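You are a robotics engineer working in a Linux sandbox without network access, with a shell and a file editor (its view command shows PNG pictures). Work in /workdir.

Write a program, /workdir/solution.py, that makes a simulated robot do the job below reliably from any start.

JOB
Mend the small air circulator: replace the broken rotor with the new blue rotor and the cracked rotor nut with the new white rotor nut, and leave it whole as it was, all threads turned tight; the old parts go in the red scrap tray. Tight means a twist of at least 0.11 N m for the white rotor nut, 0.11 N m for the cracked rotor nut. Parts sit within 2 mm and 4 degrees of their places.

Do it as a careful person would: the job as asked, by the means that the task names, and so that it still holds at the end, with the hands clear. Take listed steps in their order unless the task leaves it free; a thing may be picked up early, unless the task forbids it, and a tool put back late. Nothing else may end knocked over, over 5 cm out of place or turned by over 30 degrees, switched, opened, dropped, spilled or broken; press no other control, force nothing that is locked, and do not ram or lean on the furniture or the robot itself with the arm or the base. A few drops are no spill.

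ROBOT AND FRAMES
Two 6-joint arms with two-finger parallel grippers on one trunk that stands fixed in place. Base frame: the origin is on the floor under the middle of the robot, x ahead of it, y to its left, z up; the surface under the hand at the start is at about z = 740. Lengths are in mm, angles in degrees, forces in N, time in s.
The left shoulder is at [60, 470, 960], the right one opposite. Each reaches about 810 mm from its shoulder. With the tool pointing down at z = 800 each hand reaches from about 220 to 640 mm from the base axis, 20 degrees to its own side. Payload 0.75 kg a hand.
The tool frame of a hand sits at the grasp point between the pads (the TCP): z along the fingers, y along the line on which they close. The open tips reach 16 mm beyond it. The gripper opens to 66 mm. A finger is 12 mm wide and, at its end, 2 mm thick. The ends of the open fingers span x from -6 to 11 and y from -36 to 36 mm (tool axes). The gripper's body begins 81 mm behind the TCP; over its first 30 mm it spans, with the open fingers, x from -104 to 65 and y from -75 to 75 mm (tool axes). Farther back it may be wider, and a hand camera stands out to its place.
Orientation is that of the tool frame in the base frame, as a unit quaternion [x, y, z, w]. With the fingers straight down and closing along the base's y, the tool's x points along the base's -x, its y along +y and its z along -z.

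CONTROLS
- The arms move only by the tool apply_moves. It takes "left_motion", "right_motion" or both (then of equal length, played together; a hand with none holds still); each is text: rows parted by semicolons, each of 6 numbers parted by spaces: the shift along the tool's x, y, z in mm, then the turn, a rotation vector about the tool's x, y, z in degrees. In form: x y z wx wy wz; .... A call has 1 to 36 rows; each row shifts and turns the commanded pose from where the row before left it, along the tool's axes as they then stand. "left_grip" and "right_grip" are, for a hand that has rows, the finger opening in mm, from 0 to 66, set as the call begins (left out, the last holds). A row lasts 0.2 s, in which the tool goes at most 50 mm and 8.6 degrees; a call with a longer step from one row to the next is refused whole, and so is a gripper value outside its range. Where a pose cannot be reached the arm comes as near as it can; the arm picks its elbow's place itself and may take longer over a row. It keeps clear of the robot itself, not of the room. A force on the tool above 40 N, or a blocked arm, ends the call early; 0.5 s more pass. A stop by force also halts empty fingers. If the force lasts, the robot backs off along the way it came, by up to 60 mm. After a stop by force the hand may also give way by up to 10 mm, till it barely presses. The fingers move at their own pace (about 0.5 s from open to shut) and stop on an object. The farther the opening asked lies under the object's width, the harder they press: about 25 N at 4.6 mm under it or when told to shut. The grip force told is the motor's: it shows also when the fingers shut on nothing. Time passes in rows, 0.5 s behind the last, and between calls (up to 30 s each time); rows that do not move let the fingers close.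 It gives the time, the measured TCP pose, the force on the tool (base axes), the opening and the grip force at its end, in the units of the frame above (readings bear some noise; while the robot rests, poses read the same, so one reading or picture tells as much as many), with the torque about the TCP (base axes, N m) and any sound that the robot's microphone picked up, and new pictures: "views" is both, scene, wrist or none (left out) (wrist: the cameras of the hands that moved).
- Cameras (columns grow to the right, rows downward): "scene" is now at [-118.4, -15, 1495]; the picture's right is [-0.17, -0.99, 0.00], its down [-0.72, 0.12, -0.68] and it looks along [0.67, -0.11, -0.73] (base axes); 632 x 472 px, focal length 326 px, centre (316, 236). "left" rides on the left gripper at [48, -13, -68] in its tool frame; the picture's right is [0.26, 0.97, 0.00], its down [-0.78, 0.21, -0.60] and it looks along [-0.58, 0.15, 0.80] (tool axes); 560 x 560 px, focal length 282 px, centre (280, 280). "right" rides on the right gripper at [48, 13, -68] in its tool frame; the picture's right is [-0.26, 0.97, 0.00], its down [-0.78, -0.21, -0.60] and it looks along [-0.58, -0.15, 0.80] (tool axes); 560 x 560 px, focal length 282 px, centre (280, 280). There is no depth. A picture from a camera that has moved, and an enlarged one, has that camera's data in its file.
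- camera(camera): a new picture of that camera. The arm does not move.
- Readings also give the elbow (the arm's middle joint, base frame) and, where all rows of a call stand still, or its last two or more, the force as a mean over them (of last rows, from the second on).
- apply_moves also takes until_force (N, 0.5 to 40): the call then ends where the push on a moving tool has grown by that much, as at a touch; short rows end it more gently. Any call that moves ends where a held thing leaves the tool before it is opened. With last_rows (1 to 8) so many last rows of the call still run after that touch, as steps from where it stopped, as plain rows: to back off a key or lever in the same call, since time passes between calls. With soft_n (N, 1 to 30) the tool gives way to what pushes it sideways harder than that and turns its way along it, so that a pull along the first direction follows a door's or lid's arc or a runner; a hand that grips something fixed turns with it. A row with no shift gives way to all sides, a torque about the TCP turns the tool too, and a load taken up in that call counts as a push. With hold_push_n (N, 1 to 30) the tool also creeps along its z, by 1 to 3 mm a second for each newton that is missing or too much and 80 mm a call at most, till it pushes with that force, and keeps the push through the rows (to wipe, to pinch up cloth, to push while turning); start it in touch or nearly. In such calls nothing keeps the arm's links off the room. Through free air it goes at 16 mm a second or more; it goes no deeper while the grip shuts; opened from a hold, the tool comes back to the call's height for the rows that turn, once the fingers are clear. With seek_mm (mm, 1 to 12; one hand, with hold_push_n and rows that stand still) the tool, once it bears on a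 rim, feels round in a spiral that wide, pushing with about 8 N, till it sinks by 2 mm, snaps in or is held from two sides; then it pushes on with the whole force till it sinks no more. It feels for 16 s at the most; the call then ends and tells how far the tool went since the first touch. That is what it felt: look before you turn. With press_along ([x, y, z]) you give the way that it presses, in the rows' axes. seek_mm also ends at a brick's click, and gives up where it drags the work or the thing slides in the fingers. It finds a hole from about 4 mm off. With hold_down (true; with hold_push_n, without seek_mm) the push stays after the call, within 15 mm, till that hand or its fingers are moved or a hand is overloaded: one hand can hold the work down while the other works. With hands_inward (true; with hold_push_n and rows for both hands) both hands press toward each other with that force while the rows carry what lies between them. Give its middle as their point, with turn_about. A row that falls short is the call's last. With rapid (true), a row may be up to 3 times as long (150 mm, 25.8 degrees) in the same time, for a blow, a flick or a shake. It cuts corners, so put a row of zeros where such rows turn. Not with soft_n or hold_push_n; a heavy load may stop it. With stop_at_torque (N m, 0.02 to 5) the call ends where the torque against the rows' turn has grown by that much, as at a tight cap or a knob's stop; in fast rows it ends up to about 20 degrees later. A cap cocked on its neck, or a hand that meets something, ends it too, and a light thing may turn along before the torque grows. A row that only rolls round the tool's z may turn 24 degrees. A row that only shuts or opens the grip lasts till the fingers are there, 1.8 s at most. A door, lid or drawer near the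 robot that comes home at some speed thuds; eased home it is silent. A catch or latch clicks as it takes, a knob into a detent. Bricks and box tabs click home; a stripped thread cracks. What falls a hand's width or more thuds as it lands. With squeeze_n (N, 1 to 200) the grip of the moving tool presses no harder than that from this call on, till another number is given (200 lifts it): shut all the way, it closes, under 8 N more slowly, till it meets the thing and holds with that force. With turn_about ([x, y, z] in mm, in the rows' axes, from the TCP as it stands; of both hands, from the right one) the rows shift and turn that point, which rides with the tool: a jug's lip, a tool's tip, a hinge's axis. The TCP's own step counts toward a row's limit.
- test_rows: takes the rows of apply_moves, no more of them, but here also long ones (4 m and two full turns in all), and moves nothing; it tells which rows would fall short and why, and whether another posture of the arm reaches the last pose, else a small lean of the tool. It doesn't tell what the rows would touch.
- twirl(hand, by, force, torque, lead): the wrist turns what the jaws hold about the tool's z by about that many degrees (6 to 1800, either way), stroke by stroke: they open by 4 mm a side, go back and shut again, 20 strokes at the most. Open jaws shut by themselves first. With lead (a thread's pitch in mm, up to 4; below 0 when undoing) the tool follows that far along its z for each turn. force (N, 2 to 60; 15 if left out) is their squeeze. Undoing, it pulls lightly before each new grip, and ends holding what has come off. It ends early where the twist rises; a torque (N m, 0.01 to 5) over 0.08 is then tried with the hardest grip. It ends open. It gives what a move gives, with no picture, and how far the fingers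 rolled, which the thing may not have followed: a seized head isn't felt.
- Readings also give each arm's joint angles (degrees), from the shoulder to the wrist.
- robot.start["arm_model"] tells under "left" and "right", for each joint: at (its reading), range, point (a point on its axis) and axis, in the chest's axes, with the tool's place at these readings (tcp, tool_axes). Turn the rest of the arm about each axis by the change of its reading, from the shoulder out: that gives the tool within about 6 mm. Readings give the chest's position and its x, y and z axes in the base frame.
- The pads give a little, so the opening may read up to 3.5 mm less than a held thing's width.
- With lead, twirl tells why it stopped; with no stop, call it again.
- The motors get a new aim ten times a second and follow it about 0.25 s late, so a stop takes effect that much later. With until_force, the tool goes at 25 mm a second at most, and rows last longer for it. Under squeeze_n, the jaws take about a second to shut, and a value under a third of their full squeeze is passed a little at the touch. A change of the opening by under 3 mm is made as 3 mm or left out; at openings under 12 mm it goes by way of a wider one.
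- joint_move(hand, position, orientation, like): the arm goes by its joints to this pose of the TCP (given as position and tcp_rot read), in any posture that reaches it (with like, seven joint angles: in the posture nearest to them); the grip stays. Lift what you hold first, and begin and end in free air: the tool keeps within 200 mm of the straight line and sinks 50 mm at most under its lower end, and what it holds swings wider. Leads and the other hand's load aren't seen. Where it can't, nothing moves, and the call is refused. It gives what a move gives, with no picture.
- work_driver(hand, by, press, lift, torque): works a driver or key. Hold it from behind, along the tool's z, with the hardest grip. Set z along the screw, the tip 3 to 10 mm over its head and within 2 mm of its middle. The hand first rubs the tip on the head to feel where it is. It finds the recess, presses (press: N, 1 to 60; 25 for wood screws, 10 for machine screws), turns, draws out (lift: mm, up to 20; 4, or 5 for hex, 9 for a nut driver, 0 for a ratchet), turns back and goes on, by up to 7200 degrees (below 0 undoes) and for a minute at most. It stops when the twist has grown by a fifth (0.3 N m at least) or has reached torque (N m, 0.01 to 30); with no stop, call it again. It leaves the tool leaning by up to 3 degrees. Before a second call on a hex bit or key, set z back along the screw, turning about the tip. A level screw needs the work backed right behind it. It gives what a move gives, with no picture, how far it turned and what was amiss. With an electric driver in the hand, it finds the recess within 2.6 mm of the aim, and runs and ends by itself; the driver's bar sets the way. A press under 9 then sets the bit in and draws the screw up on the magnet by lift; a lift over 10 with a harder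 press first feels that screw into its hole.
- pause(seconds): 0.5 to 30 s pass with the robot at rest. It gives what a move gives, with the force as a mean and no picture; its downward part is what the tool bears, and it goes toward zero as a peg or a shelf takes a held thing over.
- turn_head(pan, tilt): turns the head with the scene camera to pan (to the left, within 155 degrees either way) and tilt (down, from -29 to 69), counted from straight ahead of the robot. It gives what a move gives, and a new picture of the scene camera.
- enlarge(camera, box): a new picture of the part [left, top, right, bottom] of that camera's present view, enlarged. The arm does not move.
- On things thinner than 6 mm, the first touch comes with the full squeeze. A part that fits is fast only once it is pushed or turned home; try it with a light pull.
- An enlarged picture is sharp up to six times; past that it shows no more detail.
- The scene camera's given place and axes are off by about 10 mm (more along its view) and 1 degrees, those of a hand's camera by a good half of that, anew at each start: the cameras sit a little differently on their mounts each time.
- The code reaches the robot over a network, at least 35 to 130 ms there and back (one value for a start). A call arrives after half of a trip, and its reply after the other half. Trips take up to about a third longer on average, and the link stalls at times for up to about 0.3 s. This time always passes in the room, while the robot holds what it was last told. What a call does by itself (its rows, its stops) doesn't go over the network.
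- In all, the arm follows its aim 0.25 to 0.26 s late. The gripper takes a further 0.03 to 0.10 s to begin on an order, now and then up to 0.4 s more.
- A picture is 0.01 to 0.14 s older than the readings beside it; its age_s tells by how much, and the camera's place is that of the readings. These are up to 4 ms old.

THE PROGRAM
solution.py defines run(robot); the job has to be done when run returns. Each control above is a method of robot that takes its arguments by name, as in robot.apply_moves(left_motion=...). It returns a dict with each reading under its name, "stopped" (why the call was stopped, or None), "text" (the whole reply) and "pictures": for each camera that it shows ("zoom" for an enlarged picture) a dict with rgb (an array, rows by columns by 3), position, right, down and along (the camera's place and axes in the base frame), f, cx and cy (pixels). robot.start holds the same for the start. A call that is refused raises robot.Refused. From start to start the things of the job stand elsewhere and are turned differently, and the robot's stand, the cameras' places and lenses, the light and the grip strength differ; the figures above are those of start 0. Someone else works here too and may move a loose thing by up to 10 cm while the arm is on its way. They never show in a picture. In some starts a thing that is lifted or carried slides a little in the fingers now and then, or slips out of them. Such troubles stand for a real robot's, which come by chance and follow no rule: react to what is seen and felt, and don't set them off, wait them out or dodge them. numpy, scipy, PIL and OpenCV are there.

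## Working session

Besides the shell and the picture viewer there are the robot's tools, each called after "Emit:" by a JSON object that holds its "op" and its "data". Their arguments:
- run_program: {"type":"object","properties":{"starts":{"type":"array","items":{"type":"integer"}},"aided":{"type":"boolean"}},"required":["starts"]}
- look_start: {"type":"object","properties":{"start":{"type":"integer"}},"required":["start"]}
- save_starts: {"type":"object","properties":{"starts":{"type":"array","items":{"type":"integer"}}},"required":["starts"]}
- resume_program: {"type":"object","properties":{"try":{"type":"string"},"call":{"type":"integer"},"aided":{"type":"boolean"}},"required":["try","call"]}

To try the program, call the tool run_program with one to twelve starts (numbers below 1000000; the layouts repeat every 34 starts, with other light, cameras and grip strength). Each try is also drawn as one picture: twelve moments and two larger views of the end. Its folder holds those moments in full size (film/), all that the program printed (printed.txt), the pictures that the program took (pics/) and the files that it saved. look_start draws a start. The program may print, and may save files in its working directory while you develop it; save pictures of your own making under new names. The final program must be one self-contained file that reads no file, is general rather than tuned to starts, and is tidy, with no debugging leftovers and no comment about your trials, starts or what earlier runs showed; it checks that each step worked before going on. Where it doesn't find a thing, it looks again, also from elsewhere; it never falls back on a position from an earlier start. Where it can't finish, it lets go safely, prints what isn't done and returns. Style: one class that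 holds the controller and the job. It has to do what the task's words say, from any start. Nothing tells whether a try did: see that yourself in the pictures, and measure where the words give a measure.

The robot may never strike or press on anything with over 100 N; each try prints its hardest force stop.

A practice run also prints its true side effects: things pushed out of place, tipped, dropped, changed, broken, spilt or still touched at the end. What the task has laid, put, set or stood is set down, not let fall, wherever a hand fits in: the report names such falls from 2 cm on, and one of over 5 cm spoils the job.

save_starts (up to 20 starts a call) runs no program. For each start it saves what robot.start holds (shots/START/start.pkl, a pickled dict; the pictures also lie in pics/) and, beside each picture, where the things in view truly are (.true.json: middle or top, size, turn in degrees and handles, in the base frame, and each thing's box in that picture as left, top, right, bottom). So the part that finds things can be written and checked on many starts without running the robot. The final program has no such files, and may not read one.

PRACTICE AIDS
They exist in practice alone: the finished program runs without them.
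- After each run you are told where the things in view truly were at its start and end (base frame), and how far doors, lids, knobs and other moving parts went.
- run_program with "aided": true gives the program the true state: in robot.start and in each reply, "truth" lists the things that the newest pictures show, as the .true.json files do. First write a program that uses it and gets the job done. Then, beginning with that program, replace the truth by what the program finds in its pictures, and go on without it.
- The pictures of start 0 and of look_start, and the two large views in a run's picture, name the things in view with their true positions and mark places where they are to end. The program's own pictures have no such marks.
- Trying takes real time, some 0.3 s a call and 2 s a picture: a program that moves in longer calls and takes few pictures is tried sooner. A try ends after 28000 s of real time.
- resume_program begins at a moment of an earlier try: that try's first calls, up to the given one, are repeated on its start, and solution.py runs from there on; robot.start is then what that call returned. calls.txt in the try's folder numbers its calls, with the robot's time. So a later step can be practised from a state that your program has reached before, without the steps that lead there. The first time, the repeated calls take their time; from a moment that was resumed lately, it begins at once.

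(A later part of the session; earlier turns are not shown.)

Emit:
{"op": "run_program", "data": {"starts": [15,19,25,29,40,47,49,53,59,63,103,137], "aided": true}}

```text
start 15: the program ran to its end; ended at 78 s after 47 calls; force stops 0; side effects: sf guard is still touched; sf pin1 is still touched; picture: runs/016_start15/film.png
truly, at the start (base frame, mm): blue rotor middle [470.0, 89.0, 763.0], turned -90.0 degrees; front guard middle [420.0, -85.0, 864.0], turned -90.0 degrees; white rotor nut middle [459.0, -268.0, 758.0], turned 150.0 degrees; guard pin middle [420.0, 7.0, 854.0], turned -90.0 degrees; guard pin middle [420.0, -177.0, 854.0], turned -90.0 degrees; broken rotor middle [413.0, -88.0, 835.0], turned -90.0 degrees; red scrap tray top [400.0, 269.0, 753.0], turned -90.0 degrees; small fan body middle [420.0, -85.0, 804.0], turned -90.0 degrees; fan parts board middle [400.0, -20.0, 750.0], turned -90.0 degrees; red scrap tray middle [400.0, 269.0, 760.0], turned -90.0 degrees
truly, at the end (base frame, mm): blue rotor middle [470.0, 89.0, 763.0], turned -90.0 degrees; front guard middle [420.0, -85.0, 864.0], turned -90.0 degrees; white rotor nut middle [459.0, -268.0, 758.0], turned 150.0 degrees; guard pin middle [420.0, 7.0, 854.0], turned -90.0 degrees; guard pin middle [424.0, -175.0, 870.0], turned -89.0 degrees; broken rotor middle [413.0, -88.0, 835.0], turned -90.0 degrees; cracked rotor nut middle [420.0, -85.0, 858.0], turned -90.0 degrees; red scrap tray top [400.0, 269.0, 753.0], turned -90.0 degrees; small fan body middle [420.0, -85.0, 804.0], turned -90.0 degrees; fan parts board middle [400.0, -20.0, 750.0], turned -90.0 degrees; small air circulator leaflet middle [732.0, -69.0, 873.0], turned -93.0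 degrees; red scrap tray middle [400.0, 269.0, 760.0], turned -90.0 degrees

start 19: the program ran to its end; ended at 77 s after 48 calls; force stops 0; side effects: sf guard is still touched; sf pin1 is still touched; picture: runs/016_start19/film.png
truly, at the start (base frame, mm): blue rotor middle [470.0, 89.0, 763.0], turned -90.0 degrees; front guard middle [420.0, -85.0, 864.0], turned -90.0 degrees; white rotor nut middle [399.0, -265.0, 758.0], turned 4.0 degrees; guard pin middle [420.0, 7.0, 854.0], turned -90.0 degrees; guard pin middle [420.0, -177.0, 854.0], turned -90.0 degrees; broken rotor middle [413.0, -88.0, 835.0], turned -90.0 degrees; cracked rotor nut middle [420.0, -85.0, 858.0], turned -90.0 degrees; red scrap tray top [400.0, 269.0, 753.0], turned -90.0 degrees; fan parts board middle [400.0, -20.0, 750.0], turned -90.0 degrees; small fan body middle [420.0, -85.0, 804.0], turned -90.0 degrees; red scrap tray middle [400.0, 269.0, 760.0], turned -90.0 degrees; small air circulator leaflet middle [707.0, -30.0, 873.0], turned -83.0 degrees
truly, at the end (base frame, mm): blue rotor middle [470.0, 89.0, 763.0], turned -90.0 degrees; front guard middle [420.0, -85.0, 864.0], turned -90.0 degrees; white rotor nut middle [399.0, -265.0, 758.0], turned 5.0 degrees; guard pin middle [420.0, 7.0, 854.0], turned -90.0 degrees; guard pin middle [424.0, -175.0, 869.0], turned -89.0 degrees; broken rotor middle [413.0, -88.0, 835.0], turned -90.0 degrees; cracked rotor nut middle [420.0, -85.0, 858.0], turned -90.0 degrees; red scrap tray top [400.0, 269.0, 753.0], turned -90.0 degrees; small fan body middle [420.0, -85.0, 804.0], turned -90.0 degrees; fan parts board middle [400.0, -20.0, 750.0], turned -90.0 degrees; small air circulator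 leaflet middle [707.0, -30.0, 873.0], turned -83.0 degrees; red scrap tray middle [400.0, 269.0, 760.0], turned -90.0 degrees

start 25: the program ran to its end; ended at 73 s after 47 calls; force stops 0; side effects: sf guard is still touched; sf pin1 is still touched; picture: runs/016_start25/film.png
truly, at the start (base frame, mm): blue rotor middle [470.0, 89.0, 763.0], turned -90.0 degrees; front guard middle [420.0, -85.0, 864.0], turned -90.0 degrees; white rotor nut middle [279.0, -223.0, 758.0], turned -132.0 degrees; guard pin middle [420.0, 7.0, 854.0], turned -90.0 degrees; guard pin middle [420.0, -177.0, 854.0], turned -90.0 degrees; broken rotor middle [413.0, -88.0, 835.0], turned -90.0 degrees; cracked rotor nut middle [420.0, -85.0, 858.0], turned -90.0 degrees; red scrap tray top [400.0, 269.0, 753.0], turned -90.0 degrees; red scrap tray middle [400.0, 269.0, 760.0], turned -90.0 degrees; fan parts board middle [400.0, -20.0, 750.0], turned -90.0 degrees; small fan body middle [420.0, -85.0, 804.0], turned -90.0 degrees
truly, at the end (base frame, mm): blue rotor middle [470.0, 89.0, 763.0], turned -90.0 degrees; front guard middle [420.0, -85.0, 864.0], turned -90.0 degrees; white rotor nut middle [279.0, -223.0, 758.0], turned -132.0 degrees; guard pin middle [420.0, 7.0, 854.0], turned -90.0 degrees; guard pin middle [424.0, -175.0, 869.0], turned -89.0 degrees; broken rotor middle [413.0, -88.0, 835.0], turned -90.0 degrees; cracked rotor nut middle [420.0, -85.0, 858.0], turned -90.0 degrees; red scrap tray top [400.0, 269.0, 753.0], turned -90.0 degrees; small fan body middle [420.0, -85.0, 804.0], turned -90.0 degrees; fan parts board middle [400.0, -20.0, 750.0], turned -90.0 degrees; small air circulator leaflet middle [702.0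, -101.0, 873.0], turned -94.0 degrees; red scrap tray middle [400.0, 269.0, 760.0], turned -90.0 degrees

start 29: the program ran to its end; ended at 76 s after 45 calls; force stops 0; side effects: sf guard is still touched; sf pin1 is still touched; picture: runs/016_start29/film.png
truly, at the start (base frame, mm): blue rotor middle [470.0, 89.0, 763.0], turned -90.0 degrees; front guard middle [420.0, -85.0, 864.0], turned -90.0 degrees; white rotor nut middle [388.0, -264.0, 758.0], turned 84.0 degrees; guard pin middle [420.0, 7.0, 854.0], turned -90.0 degrees; guard pin middle [420.0, -177.0, 854.0], turned -90.0 degrees; broken rotor middle [413.0, -88.0, 835.0], turned -90.0 degrees; cracked rotor nut middle [420.0, -85.0, 858.0], turned -90.0 degrees; red scrap tray top [400.0, 269.0, 753.0], turned -90.0 degrees; fan parts board middle [400.0, -20.0, 750.0], turned -90.0 degrees; small fan body middle [420.0, -85.0, 804.0], turned -90.0 degrees; red scrap tray middle [400.0, 269.0, 760.0], turned -90.0 degrees; small air circulator leaflet middle [702.0, -22.0, 873.0], turned -86.0 degrees
truly, at the end (base frame, mm): blue rotor middle [470.0, 89.0, 763.0], turned -90.0 degrees; front guard middle [420.0, -85.0, 864.0], turned -90.0 degrees; white rotor nut middle [388.0, -264.0, 758.0], turned 84.0 degrees; guard pin middle [420.0, 7.0, 854.0], turned -90.0 degrees; guard pin middle [422.0, -176.0, 866.0], turned -89.0 degrees; broken rotor middle [413.0, -88.0, 835.0], turned -90.0 degrees; cracked rotor nut middle [420.0, -85.0, 858.0], turned -90.0 degrees; red scrap tray top [400.0, 269.0, 753.0], turned -90.0 degrees; small fan body middle [420.0, -85.0, 804.0], turned -90.0 degrees; fan parts board middle [400.0, -20.0, 750.0], turned -90.0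 degrees; small air circulator leaflet middle [702.0, -22.0, 873.0], turned -86.0 degrees; red scrap tray middle [400.0, 269.0, 760.0], turned -90.0 degrees

start 40: the program ran to its end; ended at 74 s after 44 calls; force stops 0; side effects: sf guard is still touched; sf pin1 is still touched; picture: runs/016_start40/film.png
truly, at the start (base frame, mm): blue rotor middle [470.0, 89.0, 763.0], turned -90.0 degrees; front guard middle [420.0, -85.0, 864.0], turned -90.0 degrees; white rotor nut middle [457.0, -262.0, 758.0], turned -146.0 degrees; guard pin middle [420.0, 7.0, 854.0], turned -90.0 degrees; guard pin middle [420.0, -177.0, 854.0], turned -90.0 degrees; broken rotor middle [413.0, -88.0, 835.0], turned -90.0 degrees; red scrap tray top [400.0, 269.0, 753.0], turned -90.0 degrees; small fan body middle [420.0, -85.0, 804.0], turned -90.0 degrees; fan parts board middle [400.0, -20.0, 750.0], turned -90.0 degrees; red scrap tray middle [400.0, 269.0, 760.0], turned -90.0 degrees
truly, at the end (base frame, mm): blue rotor middle [470.0, 89.0, 763.0], turned -90.0 degrees; front guard middle [420.0, -85.0, 864.0], turned -90.0 degrees; white rotor nut middle [457.0, -262.0, 758.0], turned -145.0 degrees; guard pin middle [420.0, 7.0, 854.0], turned -90.0 degrees; guard pin middle [423.0, -175.0, 865.0], turned -89.0 degrees; broken rotor middle [413.0, -88.0, 835.0], turned -90.0 degrees; cracked rotor nut middle [420.0, -85.0, 858.0], turned -90.0 degrees; red scrap tray top [400.0, 269.0, 753.0], turned -90.0 degrees; small fan body middle [420.0, -85.0, 804.0], turned -90.0 degrees; fan parts board middle [400.0, -20.0, 750.0], turned -90.0 degrees; small air circulator leaflet middle [730.0, -83.0, 873.0], turned -86.0 degrees; red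 scrap tray middle [400.0, 269.0, 760.0], turned -90.0 degrees

start 47: the program ran to its end; ended at 73 s after 46 calls; force stops 0; side effects: sf guard is still touched; sf pin1 is still touched; picture: runs/016_start47/film.png
truly, at the start (base frame, mm): blue rotor middle [470.0, 89.0, 763.0], turned -90.0 degrees; front guard middle [420.0, -85.0, 864.0], turned -90.0 degrees; white rotor nut middle [326.0, -254.0, 758.0], turned 68.0 degrees; guard pin middle [420.0, 7.0, 854.0], turned -90.0 degrees; guard pin middle [420.0, -177.0, 854.0], turned -90.0 degrees; broken rotor middle [413.0, -88.0, 835.0], turned -90.0 degrees; red scrap tray top [400.0, 269.0, 753.0], turned -90.0 degrees; small fan body middle [420.0, -85.0, 804.0], turned -90.0 degrees; fan parts board middle [400.0, -20.0, 750.0], turned -90.0 degrees; red scrap tray middle [400.0, 269.0, 760.0], turned -90.0 degrees
truly, at the end (base frame, mm): blue rotor middle [470.0, 89.0, 763.0], turned -90.0 degrees; front guard middle [420.0, -85.0, 864.0], turned -90.0 degrees; white rotor nut middle [326.0, -254.0, 758.0], turned 68.0 degrees; guard pin middle [420.0, 7.0, 854.0], turned -90.0 degrees; guard pin middle [422.0, -177.0, 868.0], turned -89.0 degrees; broken rotor middle [413.0, -88.0, 835.0], turned -90.0 degrees; cracked rotor nut middle [420.0, -85.0, 858.0], turned -90.0 degrees; red scrap tray top [400.0, 269.0, 753.0], turned -90.0 degrees; small fan body middle [420.0, -85.0, 804.0], turned -90.0 degrees; fan parts board middle [400.0, -20.0, 750.0], turned -90.0 degrees; small air circulator leaflet middle [713.0, -31.0, 873.0], turned -91.0 degrees; red scrap tray middle [400.0, 269.0, 760.0], turned -90.0 degrees

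start 49: the program ran to its end; ended at 77 s after 49 calls; force stops 0; side effects: sf guard is still touched; sf pin1 is still touched; picture: runs/016_start49/film.png
truly, at the start (base frame, mm): blue rotor middle [470.0, 89.0, 763.0], turned -90.0 degrees; front guard middle [420.0, -85.0, 864.0], turned -90.0 degrees; white rotor nut middle [459.0, -268.0, 758.0], turned 150.0 degrees; guard pin middle [420.0, 7.0, 854.0], turned -90.0 degrees; guard pin middle [420.0, -177.0, 854.0], turned -90.0 degrees; broken rotor middle [413.0, -88.0, 835.0], turned -90.0 degrees; cracked rotor nut middle [420.0, -85.0, 858.0], turned -90.0 degrees; red scrap tray top [400.0, 269.0, 753.0], turned -90.0 degrees; small fan body middle [420.0, -85.0, 804.0], turned -90.0 degrees; fan parts board middle [400.0, -20.0, 750.0], turned -90.0 degrees; red scrap tray middle [400.0, 269.0, 760.0], turned -90.0 degrees; small air circulator leaflet middle [732.0, -69.0, 873.0], turned -93.0 degrees
truly, at the end (base frame, mm): blue rotor middle [470.0, 89.0, 763.0], turned -90.0 degrees; front guard middle [420.0, -85.0, 864.0], turned -90.0 degrees; white rotor nut middle [459.0, -268.0, 758.0], turned 150.0 degrees; guard pin middle [420.0, 7.0, 854.0], turned -90.0 degrees; guard pin middle [421.0, -177.0, 858.0], turned -89.0 degrees; broken rotor middle [413.0, -88.0, 835.0], turned -90.0 degrees; cracked rotor nut middle [420.0, -85.0, 858.0], turned -90.0 degrees; red scrap tray top [400.0, 269.0, 753.0], turned -90.0 degrees; small fan body middle [420.0, -85.0, 804.0], turned -90.0 degrees; fan parts board middle [400.0, -20.0, 750.0], turned -90.0 degrees; small air circulator leaflet middle [732.0, -69.0, 873.0], turned -93.0 degrees; red scrap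 tray middle [400.0, 269.0, 760.0], turned -90.0 degrees

start 53: the program ran to its end; ended at 73 s after 47 calls; force stops 0; side effects: sf guard is still touched; sf pin1 is still touched; picture: runs/016_start53/film.png
truly, at the start (base frame, mm): blue rotor middle [470.0, 89.0, 763.0], turned -90.0 degrees; front guard middle [420.0, -85.0, 864.0], turned -90.0 degrees; white rotor nut middle [399.0, -265.0, 758.0], turned 4.0 degrees; guard pin middle [420.0, 7.0, 854.0], turned -90.0 degrees; guard pin middle [420.0, -177.0, 854.0], turned -90.0 degrees; broken rotor middle [413.0, -88.0, 835.0], turned -90.0 degrees; red scrap tray top [400.0, 269.0, 753.0], turned -90.0 degrees; red scrap tray middle [400.0, 269.0, 760.0], turned -90.0 degrees; fan parts board middle [400.0, -20.0, 750.0], turned -90.0 degrees; small fan body middle [420.0, -85.0, 804.0], turned -90.0 degrees; small air circulator leaflet middle [707.0, -30.0, 873.0], turned -83.0 degrees
truly, at the end (base frame, mm): blue rotor middle [470.0, 89.0, 763.0], turned -90.0 degrees; front guard middle [420.0, -85.0, 864.0], turned -90.0 degrees; white rotor nut middle [399.0, -265.0, 758.0], turned 4.0 degrees; guard pin middle [420.0, 7.0, 854.0], turned -90.0 degrees; guard pin middle [423.0, -175.0, 869.0], turned -89.0 degrees; broken rotor middle [413.0, -88.0, 835.0], turned -90.0 degrees; cracked rotor nut middle [420.0, -85.0, 858.0], turned -90.0 degrees; red scrap tray top [400.0, 269.0, 753.0], turned -90.0 degrees; small fan body middle [420.0, -85.0, 804.0], turned -90.0 degrees; fan parts board middle [400.0, -20.0, 750.0], turned -90.0 degrees; small air circulator leaflet middle [707.0, -30.0, 873.0], turned -83.0 degrees; red scrap tray middle [400.0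, 269.0, 760.0], turned -90.0 degrees

start 59: the program ran to its end; ended at 73 s after 45 calls; force stops 0; side effects: sf guard is still touched; sf pin1 is still touched; picture: runs/016_start59/film.png
truly, at the start (base frame, mm): blue rotor middle [470.0, 89.0, 763.0], turned -90.0 degrees; front guard middle [420.0, -85.0, 864.0], turned -90.0 degrees; white rotor nut middle [279.0, -223.0, 758.0], turned -132.0 degrees; guard pin middle [420.0, 7.0, 854.0], turned -90.0 degrees; guard pin middle [420.0, -177.0, 854.0], turned -90.0 degrees; broken rotor middle [413.0, -88.0, 835.0], turned -90.0 degrees; cracked rotor nut middle [420.0, -85.0, 858.0], turned -90.0 degrees; red scrap tray top [400.0, 269.0, 753.0], turned -90.0 degrees; small fan body middle [420.0, -85.0, 804.0], turned -90.0 degrees; fan parts board middle [400.0, -20.0, 750.0], turned -90.0 degrees; red scrap tray middle [400.0, 269.0, 760.0], turned -90.0 degrees; small air circulator leaflet middle [702.0, -101.0, 873.0], turned -94.0 degrees
truly, at the end (base frame, mm): blue rotor middle [470.0, 89.0, 763.0], turned -90.0 degrees; front guard middle [420.0, -85.0, 864.0], turned -90.0 degrees; white rotor nut middle [279.0, -223.0, 758.0], turned -132.0 degrees; guard pin middle [420.0, 7.0, 854.0], turned -90.0 degrees; guard pin middle [423.0, -176.0, 867.0], turned -89.0 degrees; broken rotor middle [413.0, -88.0, 835.0], turned -90.0 degrees; cracked rotor nut middle [420.0, -85.0, 858.0], turned -90.0 degrees; red scrap tray top [400.0, 269.0, 753.0], turned -90.0 degrees; small fan body middle [420.0, -85.0, 804.0], turned -90.0 degrees; fan parts board middle [400.0, -20.0, 750.0], turned -90.0 degrees; small air circulator leaflet middle [702.0, -101.0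, 873.0], turned -94.0 degrees; red scrap tray middle [400.0, 269.0, 760.0], turned -90.0 degrees

start 63: the program ran to its end; ended at 76 s after 45 calls; force stops 0; side effects: sf guard is still touched; sf pin1 is still touched; picture: runs/016_start63/film.png
truly, at the start (base frame, mm): blue rotor middle [470.0, 89.0, 763.0], turned -90.0 degrees; front guard middle [420.0, -85.0, 864.0], turned -90.0 degrees; white rotor nut middle [388.0, -264.0, 758.0], turned 84.0 degrees; guard pin middle [420.0, 7.0, 854.0], turned -90.0 degrees; guard pin middle [420.0, -177.0, 854.0], turned -90.0 degrees; broken rotor middle [413.0, -88.0, 835.0], turned -90.0 degrees; cracked rotor nut middle [420.0, -85.0, 858.0], turned -90.0 degrees; red scrap tray top [400.0, 269.0, 753.0], turned -90.0 degrees; small fan body middle [420.0, -85.0, 804.0], turned -90.0 degrees; fan parts board middle [400.0, -20.0, 750.0], turned -90.0 degrees; red scrap tray middle [400.0, 269.0, 760.0], turned -90.0 degrees; small air circulator leaflet middle [702.0, -23.0, 873.0], turned -86.0 degrees
truly, at the end (base frame, mm): blue rotor middle [470.0, 89.0, 763.0], turned -90.0 degrees; front guard middle [420.0, -85.0, 864.0], turned -90.0 degrees; white rotor nut middle [388.0, -264.0, 758.0], turned 84.0 degrees; guard pin middle [420.0, 7.0, 854.0], turned -90.0 degrees; guard pin middle [423.0, -175.0, 868.0], turned -89.0 degrees; broken rotor middle [413.0, -88.0, 835.0], turned -90.0 degrees; cracked rotor nut middle [420.0, -85.0, 858.0], turned -90.0 degrees; red scrap tray top [400.0, 269.0, 753.0], turned -90.0 degrees; small fan body middle [420.0, -85.0, 804.0], turned -90.0 degrees; fan parts board middle [400.0, -20.0, 750.0], turned -90.0 degrees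; small air circulator leaflet middle [702.0, -23.0, 873.0], turned -86.0 degrees; red scrap tray middle [400.0, 269.0, 760.0], turned -90.0 degrees

start 103: the program ran to its end; ended at 71 s after 44 calls; force stops 0; side effects: sf guard is still touched; sf pin1 is still touched; picture: runs/016_start103/film.png
truly, at the start (base frame, mm): blue rotor middle [470.0, 89.0, 763.0], turned -90.0 degrees; front guard middle [420.0, -85.0, 864.0], turned -90.0 degrees; white rotor nut middle [379.0, -235.0, 758.0], turned -95.0 degrees; guard pin middle [420.0, 7.0, 854.0], turned -90.0 degrees; guard pin middle [420.0, -177.0, 854.0], turned -90.0 degrees; broken rotor middle [413.0, -88.0, 835.0], turned -90.0 degrees; cracked rotor nut middle [420.0, -85.0, 858.0], turned -90.0 degrees; red scrap tray top [400.0, 269.0, 753.0], turned -90.0 degrees; small fan body middle [420.0, -85.0, 804.0], turned -90.0 degrees; fan parts board middle [400.0, -20.0, 750.0], turned -90.0 degrees; red scrap tray middle [400.0, 269.0, 760.0], turned -90.0 degrees; small air circulator leaflet middle [699.0, -115.0, 873.0], turned -93.0 degrees
truly, at the end (base frame, mm): blue rotor middle [470.0, 89.0, 763.0], turned -90.0 degrees; front guard middle [420.0, -85.0, 864.0], turned -90.0 degrees; white rotor nut middle [379.0, -235.0, 758.0], turned -95.0 degrees; guard pin middle [420.0, 7.0, 854.0], turned -90.0 degrees; guard pin middle [424.0, -174.0, 874.0], turned -90.0 degrees; broken rotor middle [413.0, -88.0, 835.0], turned -90.0 degrees; cracked rotor nut middle [420.0, -85.0, 858.0], turned -90.0 degrees; red scrap tray top [400.0, 269.0, 753.0], turned -90.0 degrees; small fan body middle [420.0, -85.0, 804.0], turned -90.0 degrees; fan parts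 board middle [400.0, -20.0, 750.0], turned -90.0 degrees; small air circulator leaflet middle [699.0, -115.0, 873.0], turned -93.0 degrees; red scrap tray middle [400.0, 269.0, 760.0], turned -90.0 degrees

start 137: the program ran to its end; ended at 70 s after 42 calls; force stops 0; side effects: sf guard is still touched; sf pin1 is still touched; picture: runs/016_start137/film.png
truly, at the start (base frame, mm): blue rotor middle [470.0, 89.0, 763.0], turned -90.0 degrees; front guard middle [420.0, -85.0, 864.0], turned -90.0 degrees; white rotor nut middle [379.0, -235.0, 758.0], turned -95.0 degrees; guard pin middle [420.0, 7.0, 854.0], turned -90.0 degrees; guard pin middle [420.0, -177.0, 854.0], turned -90.0 degrees; broken rotor middle [413.0, -88.0, 835.0], turned -90.0 degrees; cracked rotor nut middle [420.0, -85.0, 858.0], turned -90.0 degrees; red scrap tray top [400.0, 269.0, 753.0], turned -90.0 degrees; fan parts board middle [400.0, -20.0, 750.0], turned -90.0 degrees; small fan body middle [420.0, -85.0, 804.0], turned -90.0 degrees; red scrap tray middle [400.0, 269.0, 760.0], turned -90.0 degrees
truly, at the end (base frame, mm): blue rotor middle [470.0, 89.0, 763.0], turned -90.0 degrees; front guard middle [420.0, -85.0, 864.0], turned -90.0 degrees; white rotor nut middle [379.0, -235.0, 758.0], turned -95.0 degrees; guard pin middle [420.0, 7.0, 854.0], turned -90.0 degrees; guard pin middle [424.0, -175.0, 868.0], turned -90.0 degrees; broken rotor middle [413.0, -88.0, 835.0], turned -90.0 degrees; cracked rotor nut middle [420.0, -85.0, 858.0], turned -90.0 degrees; red scrap tray top [400.0, 269.0, 753.0], turned -90.0 degrees; small fan body middle [420.0, -85.0, 804.0], turned -90.0 degrees; fan parts board middle [400.0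, -20.0, 750.0], turned -90.0 degrees; small air circulator leaflet middle [699.0, -115.0, 873.0], turned -93.0 degrees; red scrap tray middle [400.0, 269.0, 760.0], turned -90.0 degrees
```

```bash
cd /workdir && for d in runs/016*; do echo -n "$d "; grep -E '^(Trace|.*Error| *STOP)' $d/out.txt | cut -c1-100; grep '^R' $d/out.txt | tail -4| awk '{printf "%s:%s/%s/%s ",$2,$3,$4,$5}'; echo; done
```

```text
runs/016_start103 7:-1.3/-6.9/28.0 8:2.7/-2.9/28.8 9:9.6/-2.6/27.8 10:18.3/-3.0/28.3 
runs/016_start137 5:-0.6/-5.9/27.6 6:2.2/-2.0/27.6 7:5.0/-3.4/27.4 8:11.8/-2.0/26.4 
runs/016_start15 6:2.5/-4.6/27.5 7:4.9/-2.7/28.1 8:7.7/-4.1/28.7 9:14.7/-2.7/27.7 
runs/016_start19 7:1.7/-1.0/27.8 8:3.4/-3.9/27.8 9:6.1/-4.1/28.3 10:13.4/-3.9/28.0 
runs/016_start25 6:2.8/-2.1/27.9 7:5.1/-3.5/27.7 8:7.1/-3.2/26.1 9:13.4/-3.0/27.1 
runs/016_start29 4:2.1/-3.2/26.6 5:3.4/-3.7/26.6 6:5.3/-2.9/27.2 7:10.6/-2.3/28.2 
runs/016_start40 5:3.0/-2.4/27.0 6:3.9/-3.6/28.7 7:6.4/-2.9/27.7 8:11.7/-2.3/27.9 
runs/016_start47 5:1.5/-2.8/25.6 6:4.0/-3.8/26.2 7:7.2/-3.6/26.2 8:12.7/-2.8/26.9 
runs/016_start49 8:7.9/-2.8/29.0 9:8.2/-2.9/28.0 10:8.7/-3.6/28.7 11:10.3/-3.4/28.3 
runs/016_start53 6:1.3/-4.1/27.3 7:3.5/-3.0/26.8 8:6.4/-3.3/27.5 9:13.1/-3.4/27.6 
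runs/016_start59 4:1.6/-4.2/26.6 5:2.9/-3.0/26.8 6:6.4/-3.6/28.3 7:11.7/-2.9/28.4 
runs/016_start63 6:-0.8/-0.4/27.6 7:1.9/-3.2/28.7 8:5.4/-3.1/28.5 9:11.7/-2.4/28.5 
```

```bash
cd /workdir && ls && wc -l src/* dev/* && cat mk.sh && cat src/head.py
```

```text
__pycache__
dev
mk.sh
mont.py
pics
runs
shots
solution.py
src
start0
   142 src/head.py
   207 src/motion.py
    23 src/parts.py
   229 src/vision.py
    14 dev/a1.py
    27 dev/a2.py
    18 dev/a3.py
     4 dev/a4.py
    12 dev/a5.py
    23 dev/a6.py
    25 dev/a7.py
    39 dev/base.py
    75 dev/core0.py
    17 dev/e1.py
    24 dev/e2.py
    30 dev/e3.py
    19 dev/e4.py
    25 dev/e5.py
    21 dev/e6.py
  3790 dev/fan0.pkl
    95 dev/fan0.py
    12 dev/fing.pkl
    62 dev/fing.py
    12 dev/g1.py
    36 dev/geo.py
     0 dev/he.pkl
    28 dev/kin.py
    16 dev/logger.py
    11 dev/t.py
    64 dev/tail.py
    33 dev/vis0.py
    25 dev/x1.py
    18 dev/x2.py
    17 dev/x3.py
    18 dev/x4.py
    17 dev/x5.py
  5228 total
#!/bin/bash
# mk.sh experiment : build a development solution.py
cd /workdir; cat src/head.py src/motion.py src/vision.py src/parts.py $(ls src/job.py 2>/dev/null) dev/tail.py dev/$1.py > solution.py; python3 -m py_compile solution.py
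"""Mend the small air circulator: exchange its rotor and rotor nut, and close it again.

Places are given in the work frame: its origin is on the parts board under the fan's
shaft, its axes run along the board's edges. Each arm is calibrated against the fan
with its own camera, and every part is measured in the hand before it is fitted.
"""
from types import SimpleNamespace

import cv2
import numpy as np
from numpy.linalg import inv, norm
from scipy.spatial.transform import Rotation

# The arms: the six joints in use, their friction and sag (degrees) and stiffness (N mm / degree).
JOINTS = [0, 1, 3, 4, 5, 6]
FRICTION = np.array([0.25, 0.55, 0.55, 0.1, 0.15, 0.25])
SAG = np.array([0, -0.85, -0.5, 0, 0, 0])
STIFFNESS = np.array([750, 4600, 3950, 180, 650, 180])
# Calibration: the camera on the hand (6), the joint offsets (6) and the arm's mount (6).
FIT_SPREAD = np.array([6, 6, 6, 0.7, 0.7, 0.7, 1, 1, 1, 3, 3, 3, 18, 18, 8, 1, 1, 1])
VIEW_NOISE = np.array([0.2, 0.2, 0.2, 0.06, 0.06, 0.06])
BOARD_HEIGHT = 749
UP = np.array([0.0, 0.0, 1.0])

# Colours, as weights on the white-balanced red, green and blue.
WHITE = np.array([1, 1, 1]) / 3
DARK = -WHITE
PALE = np.array([0.0, 0.0, 1.0])
ORANGE = np.array([1.0, 0.0, -1.0])
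BLUE = -ORANGE
TEAL = np.array([-1.0, 1.0, 0.0])
RED = -TEAL
YELLOW = np.array([0.0, 1.0, -1.0])

# The things, in the work frame or, for loose parts, as (radius, height) over their foot.
BOARD = np.array([[-185, -310], [145, 440]])
HOLDERS = [np.array([-130, -185, 12.5]), np.array([-130, -245, 12.5])]
PIN_SEATS = [np.array([0, -92, 93.0]), np.array([0, 92, 93.0])]
GUARD_SEAT = np.array([0, 0, 94.0])
ROTOR_SEAT = np.array([0, 0, 72.0])
NUT_SEAT = np.array([0, 0, 100.0])
FINGER_EDGES = np.array([[[7.8, 1.8, 16], [14.2, 9.5, -10]],
                         [[6.0, 0, 16], [-2.0, 0, 16]],
                         [[-2.0, 0, 16], [-10, 0, -30]]])
FINGER_HULL = np.array([[-4, -1, 18], [9, -1, 18], [9, 5, 18], [-17, -1, -50], [27, -1, -50],
                        [27, 55, -45], [-17, 55, -45]])


def frame(position=(0, 0, 0), rotation=np.eye(3)):
    pose = np.eye(4)
    pose[:3, :3] = rotation
    pose[:3, 3] = position
    return pose


def spin(degrees):
    return cv2.Rodrigues(np.radians(np.asarray(degrees, float)))[0]


def nudge(step):
    """The pose for a shift in mm and a rotation vector in degrees."""
    return frame(step[:3], spin(step[3:6]))


def step_of(pose):
    return np.r_[pose[:3, 3], Rotation.from_matrix(pose[:3, :3]).as_rotvec(degrees=True)]


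def carry(pose, points):
    return np.asarray(points, float) @ pose[:3, :3].T + pose[:3, 3]


def bearing(vector):
    return np.degrees(np.arctan2(vector[1], vector[0]))


def along(heading):
    return np.array([np.cos(np.radians(heading)), np.sin(np.radians(heading)), 0])


def aim(position, heading, lean=0):
    """A tool pose with the fingers down, leaning and looking toward the heading."""
    return frame(position, spin([0, 0, heading]) @ spin([0, -lean, 0]) @ np.diag([-1.0, 1, -1]))


def shifted(pose, shift):
    return frame(shift) @ pose


def slopes(function, x):
    """The value of a function and its numerical Jacobian."""
    value = function(x)
    return value, np.array([(function(x + 1e-3 * unit) - value) / 1e-3 for unit in np.eye(len(x))]).T


# An outline has one row for each edge point: place, tangent, outward direction, colour inside.
def ring(centre, radius, colour, count=32):
    angles = np.arange(count) * 2 * np.pi / count
    out = np.c_[np.cos(angles), np.sin(angles), np.zeros(count)]
    return np.c_[centre + radius * out, np.cross(UP, out), out, np.tile(colour, (count, 1))]


def edge(start, end, out, colour, count):
    start, end = np.asarray(start, float), np.asarray(end, float)
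    places = start + np.outer((np.arange(count) + 0.5) / count, end - start)
    return np.c_[places, np.tile(np.r_[(end - start) / norm(end - start), out, colour], (count, 1))]


def silhouette(profile, eye, colour, foot=(0, 0, 0)):
    """The outline of an upright turned part as seen from the eye."""
    profile, eye = np.array(profile, float), eye - foot
    rows = [ring(UP * height, radius, colour, int(16 + 2 * radius)) for radius, height in profile]
    for (r0, z0), (r1, z1) in zip(profile, profile[1:]):
        cosine = (r0 + (r1 - r0) * (eye[2] - z0) / max(z1 - z0, 1e-3)) / max(norm(eye[:2]), 1e-3)
        for side in (1, -1) if z1 - z0 > 2 and abs(cosine) < 0.98 else ():
            out = along(bearing(eye) + side * np.degrees(np.arccos(cosine)))
            rows.append(edge(out * r0 + UP * z0, out * r1 + UP * z1, out, colour, int(z1 - z0)))
    rows = np.vstack(rows)
    heights = np.union1d(profile[:, 1], np.arange(profile[0, 1], profile[-1, 1], 0.5))
    rays = rows[:, :3] - eye
    crossings = eye[:2] + rays[:, None, :2] * ((heights - eye[2]) / rays[:, 2:])[..., None]
    rows = rows[(norm(crossings, axis=2) > np.interp(heights, profile[:, 1], profile[:, 0]) - 0.03).all(1)]
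    rows[:, :3] += foot
    return rows


class Setback(Exception):
    """A step of the job did not work."""


class Mender:
    """The controller of both arms, and the job."""

    def __init__(self, robot):
        self.robot = robot
        self.now = robot.start
        self.origin = np.array([0.0, 0.0, BOARD_HEIGHT])
        self.arms = [self.make_arm("left", 1), self.make_arm("right", -1)]
        self.left, self.right = self.arms
        self.greys = {}
        self.make_parts()
```

```bash
cd /workdir && cat src/motion.py
```

```text
    # ------------------------------------------------------------------ kinematics

    def make_arm(self, name, side):
        model = self.now["arm_model"][name]
        axes, points = np.array(model["axis"])[JOINTS], np.array(model["point"])[JOINTS]
        shoulder = np.r_[points[0, :2], points[1, 2]]
        tool_axes = Rotation.from_matrix(np.transpose(model["tool_axes"])).as_matrix()
        lens = Rotation.from_euler("ZYX", [90 - side * 14.87, 0, -36.62], degrees=True).as_matrix()
        arm = SimpleNamespace(
            name=name, side=side, at=np.array(model["at"])[JOINTS], limits=np.array(model["range"])[JOINTS],
            axes=axes / norm(axes, axis=1)[:, None], points=points - shoulder,
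            shoulder=shoulder + np.round(self.now["chest position"]),
            tool=frame(model["tcp"] - shoulder, tool_axes), lens=frame([47.7, -side * 13.5, -68.4], lens),
            fit=np.zeros(18), doubt=np.diag(FIT_SPREAD ** 2), views=[], sag=SAG.copy(), held=None, in_step=False)
        self.read_arm(arm)
        arm.command = arm.q + arm.sag
        return arm

    @staticmethod
    def forward(arm, q, jacobian=False):
        """The tool's pose from the shoulder; on request also its change for each degree of a joint."""
        pose, axes, points = np.eye(4), [], []
        for axis, point, turn in zip(arm.axes, arm.points, q - arm.at):
            axes.append(pose[:3, :3] @ axis)
            points.append(carry(pose, point))
            rotation = spin(axis * turn)
            pose = pose @ frame(point - rotation @ point, rotation)
        pose = pose @ arm.tool
        if jacobian:
            return pose, np.vstack([np.radians(np.cross(axes, pose[:3, 3] - points)).T, np.transpose(axes)])
        return pose

    def inverse(self, arm, goal, q):
        for _ in range(40):
            pose, jacobian = self.forward(arm, q, True)
            error = np.r_[goal[:3, 3] - pose[:3, 3], step_of(goal @ inv(pose))[3:]]
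            change = np.linalg.solve(jacobian, error)
            largest = np.abs(change).max()
            q = q + change * min(1, 15 / (largest + 1e-9))
            q[2] = max(q[2], 12)
            if largest < 0.01:
                return q
        return None

    def read_arm(self, arm):
        """Take the joints from the last reply; its tool pose tells them more finely than its angles."""
        angles = np.array(self.now[arm.name + "_joint angles"])[JOINTS]
        pose = frame(self.now[arm.name + "_position"] - arm.shoulder,
                     Rotation.from_quat(self.now[arm.name + "_tcp_rot"]).as_matrix())
        fine = self.inverse(arm, pose, angles)
        arm.q = fine if fine is not None and np.abs(fine - angles).max() < 0.6 else angles
        arm.gap = self.now[arm.name + "_finger_gap"]

    def mount(self, arm, fit=None):
        return frame(arm.shoulder - self.origin) @ nudge((arm.fit if fit is None else fit)[12:])

    def tool(self, arm, q=None, fit=None):
        """Where the tool truly is, in the work frame."""
        q, fit = arm.q if q is None else q, arm.fit if fit is None else fit
        return self.mount(arm, fit) @ self.forward(arm, q + fit[6:12])

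    @staticmethod
    def lens(arm, fit):
        return shifted(arm.lens, fit[:3]) @ frame(rotation=spin(fit[3:6]))

    def azimuth(self, arm, place):
        return bearing(place - self.mount(arm)[:3, 3])

    def joints_for(self, arm, pose):
        """The joint angles that put the tool at this pose, or None where the arm can't reach it well."""
        goal = inv(self.mount(arm)) @ pose
        wrist = carry(goal, [0, 0, -200])
        if not 190 < norm(wrist) < 594:
            return None
        q = np.array([bearing(wrist), 15, 80, 0, 70, 0])
        q[5] = bearing(self.forward(arm, q)[:3, :3].T @ goal[:3, 0]) * np.sign(arm.axes[5] @ arm.tool[:3, 2])
        q = self.inverse(arm, goal, q)
        if q is None:
            return None
        q = q - arm.fit[6:12]
        return q if (q > arm.limits[:, 0] + 4).all() and (q < arm.limits[:, 1] - 4).all() else None

    # ------------------------------------------------------------------ moving

    def call(self, control, **arguments):
        reply = getattr(self.robot, control)(**arguments)
        if "left_position" in reply:
            self.now = reply
            for arm in self.arms:
                self.read_arm(arm)
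        return reply

    def play(self, arm, commands, grip=None, **options):
        """Command these joint angles, one a row. Tells whether all rows ran."""
        if grip is not None:
            options[arm.name + "_grip"] = float(grip)
        for first in range(0, len(commands), 36):
            batch = commands[first:first + 36]
            poses = [self.forward(arm, q) for q in [arm.command, *batch]]
            rows = [" ".join("%.3f" % v for v in step_of(inv(a) @ b)) for a, b in zip(poses, poses[1:])]
            arm.command = batch[-1]
            if self.call("apply_moves", **{arm.name + "_motion": ";".join(rows)}, **options)["stopped"]:
                self.lose_command(arm)
                return False
        return True

    @staticmethod
    def lose_command(arm):
        """The robot has moved the arm by itself, so the commanded pose is only roughly known."""
        arm.command = arm.q + arm.sag
        arm.in_step = False

    def regain_command(self, arm):
        """In free air, give the arm an absolute command again."""
        if not arm.in_step:
            pose = shifted(self.forward(arm, arm.command), arm.shoulder)
            self.call("joint_move", hand=arm.name, position=pose[:3, 3].tolist(),
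                      orientation=Rotation.from_matrix(pose[:3, :3]).as_quat().tolist())
            arm.in_step = True

    def move(self, arm, pose, pace=22, free=True, **options):
        """Go straight to the pose, leading each joint by its sag and friction. Pace is in mm a row."""
        goal = self.joints_for(arm, pose)
        if goal is None:
            raise Setback("the %s arm can't reach a place it needs" % arm.name)
        start, end = self.forward(arm, arm.q)[:3, 3], self.forward(arm, goal)[:3, 3]
        length, turn = norm(end - start), np.abs(goal - arm.q).max()
        count = int(max(2, np.sqrt(length * 12 / pace), length / pace, turn / 4) + 0.99)
        path = [arm.q]
        for share in (1 - np.cos(np.pi * np.arange(1, count + 1) / count)) / 2:
            blend = arm.q + share * (goal - arm.q)
            q = self.inverse(arm, frame(start + share * (end - start), self.forward(arm, blend)[:3, :3]), blend)
            path.append(blend if q is None else q)
        lead = np.clip(arm.command - arm.q - arm.sag, -FRICTION, FRICTION)
        commands = []
        for before, q in zip(path, path[1:]):
            lead = np.clip(lead + 8 * (q - before), -FRICTION, FRICTION)
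            commands.append(q + arm.sag + lead)
        if not self.play(arm, self.spaced(arm, commands), **options):
            return False
        if free and arm.in_step:
            sure = np.abs(lead) >= FRICTION
            arm.sag = arm.sag + 0.6 * sure * np.clip(goal - arm.q, -0.8, 0.8) * [0, 1, 1, 0, 0, 0]
        return True

    def spaced(self, arm, commands):
        """Put in further rows wherever a step would be too long for one."""
        rows, last = [], arm.command
        for q in commands:
            step = step_of(inv(self.forward(arm, last)) @ self.forward(arm, q))
            rows.extend(np.linspace(last, q, int(max(norm(step[:3]) / 42, norm(step[3:]) / 7.5)) + 2)[1:])
            last = q
        return rows

    def travel(self, arm, pose, height=200, **options):
        """Rise to a safe height, cross over, and come down to the pose."""
        here = self.tool(arm)
        if here[2, 3] < height - 15:
            self.move(arm, self.raised(arm, here, height), free=False)
        self.regain_command(arm)
        if pose[2, 3] < height - 15:
            self.move(arm, self.raised(arm, pose, height), **options)
        if not self.move(arm, pose, **options):
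            raise Setback("the %s arm was stopped on its way" % arm.name)

    def raised(self, arm, pose, height):
        """The pose brought to this height, leaning outward as far as the reach needs."""
        place = np.r_[pose[:2, 3], height]
        hinge = along(self.azimuth(arm, place) - 90)
        for lean in range(0, 41, 2):
            high = frame(place, spin(hinge * lean) @ pose[:3, :3])
            if self.joints_for(arm, high) is not None:
                break
        return high

    def creep(self, arm, point, goal, force=(0, 0, 0), **options):
        """One fine step of a point on the tool, by waist, shoulder and wrist alone.

        The other joints stay stuck in their friction, so they add no error. With a force,
        each joint is also wound up by its share of it.
        """
        pose, jacobian = self.forward(arm, arm.q + arm.fit[6:12], True)
        lever = pose[:3, :3] @ point
        jacobian = self.mount(arm)[:3, :3] @ (jacobian[:3] + np.radians(np.cross(jacobian[3:].T, lever)).T)
        change = np.zeros(6)
        used = [0, 1, 4]
        change[used] = np.linalg.solve(jacobian[:, used], goal - carry(self.tool(arm), point))
        wound = np.degrees(jacobian.T @ force) / STIFFNESS
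        lead = FRICTION * np.clip(change / [0.05, 0.1, 1, 1, 0.2, 1], -1, 1)
        command = arm.q + change + arm.sag + lead + wound
        return self.play(arm, self.spaced(arm, [command]), **options)

    def settle(self, arm, point, goal, slack=0.6, tries=10):
        """Bring a point on the tool to the goal in free air. Gives the sideways error that is left."""
        for _ in range(tries):
            error = carry(self.tool(arm), point) - goal
            if norm(error[:2]) < slack and abs(error[2]) < 1.2:
                break
            self.creep(arm, point, goal)
        return norm((carry(self.tool(arm), point) - goal)[:2])

    def set_grip(self, arm, opening, **options):
        self.play(arm, [arm.command], grip=opening, **options)

    def park(self, arm):
        self.travel(arm, aim(arm.shoulder - self.origin + [260, 0, 50], 0), grip=66)
```

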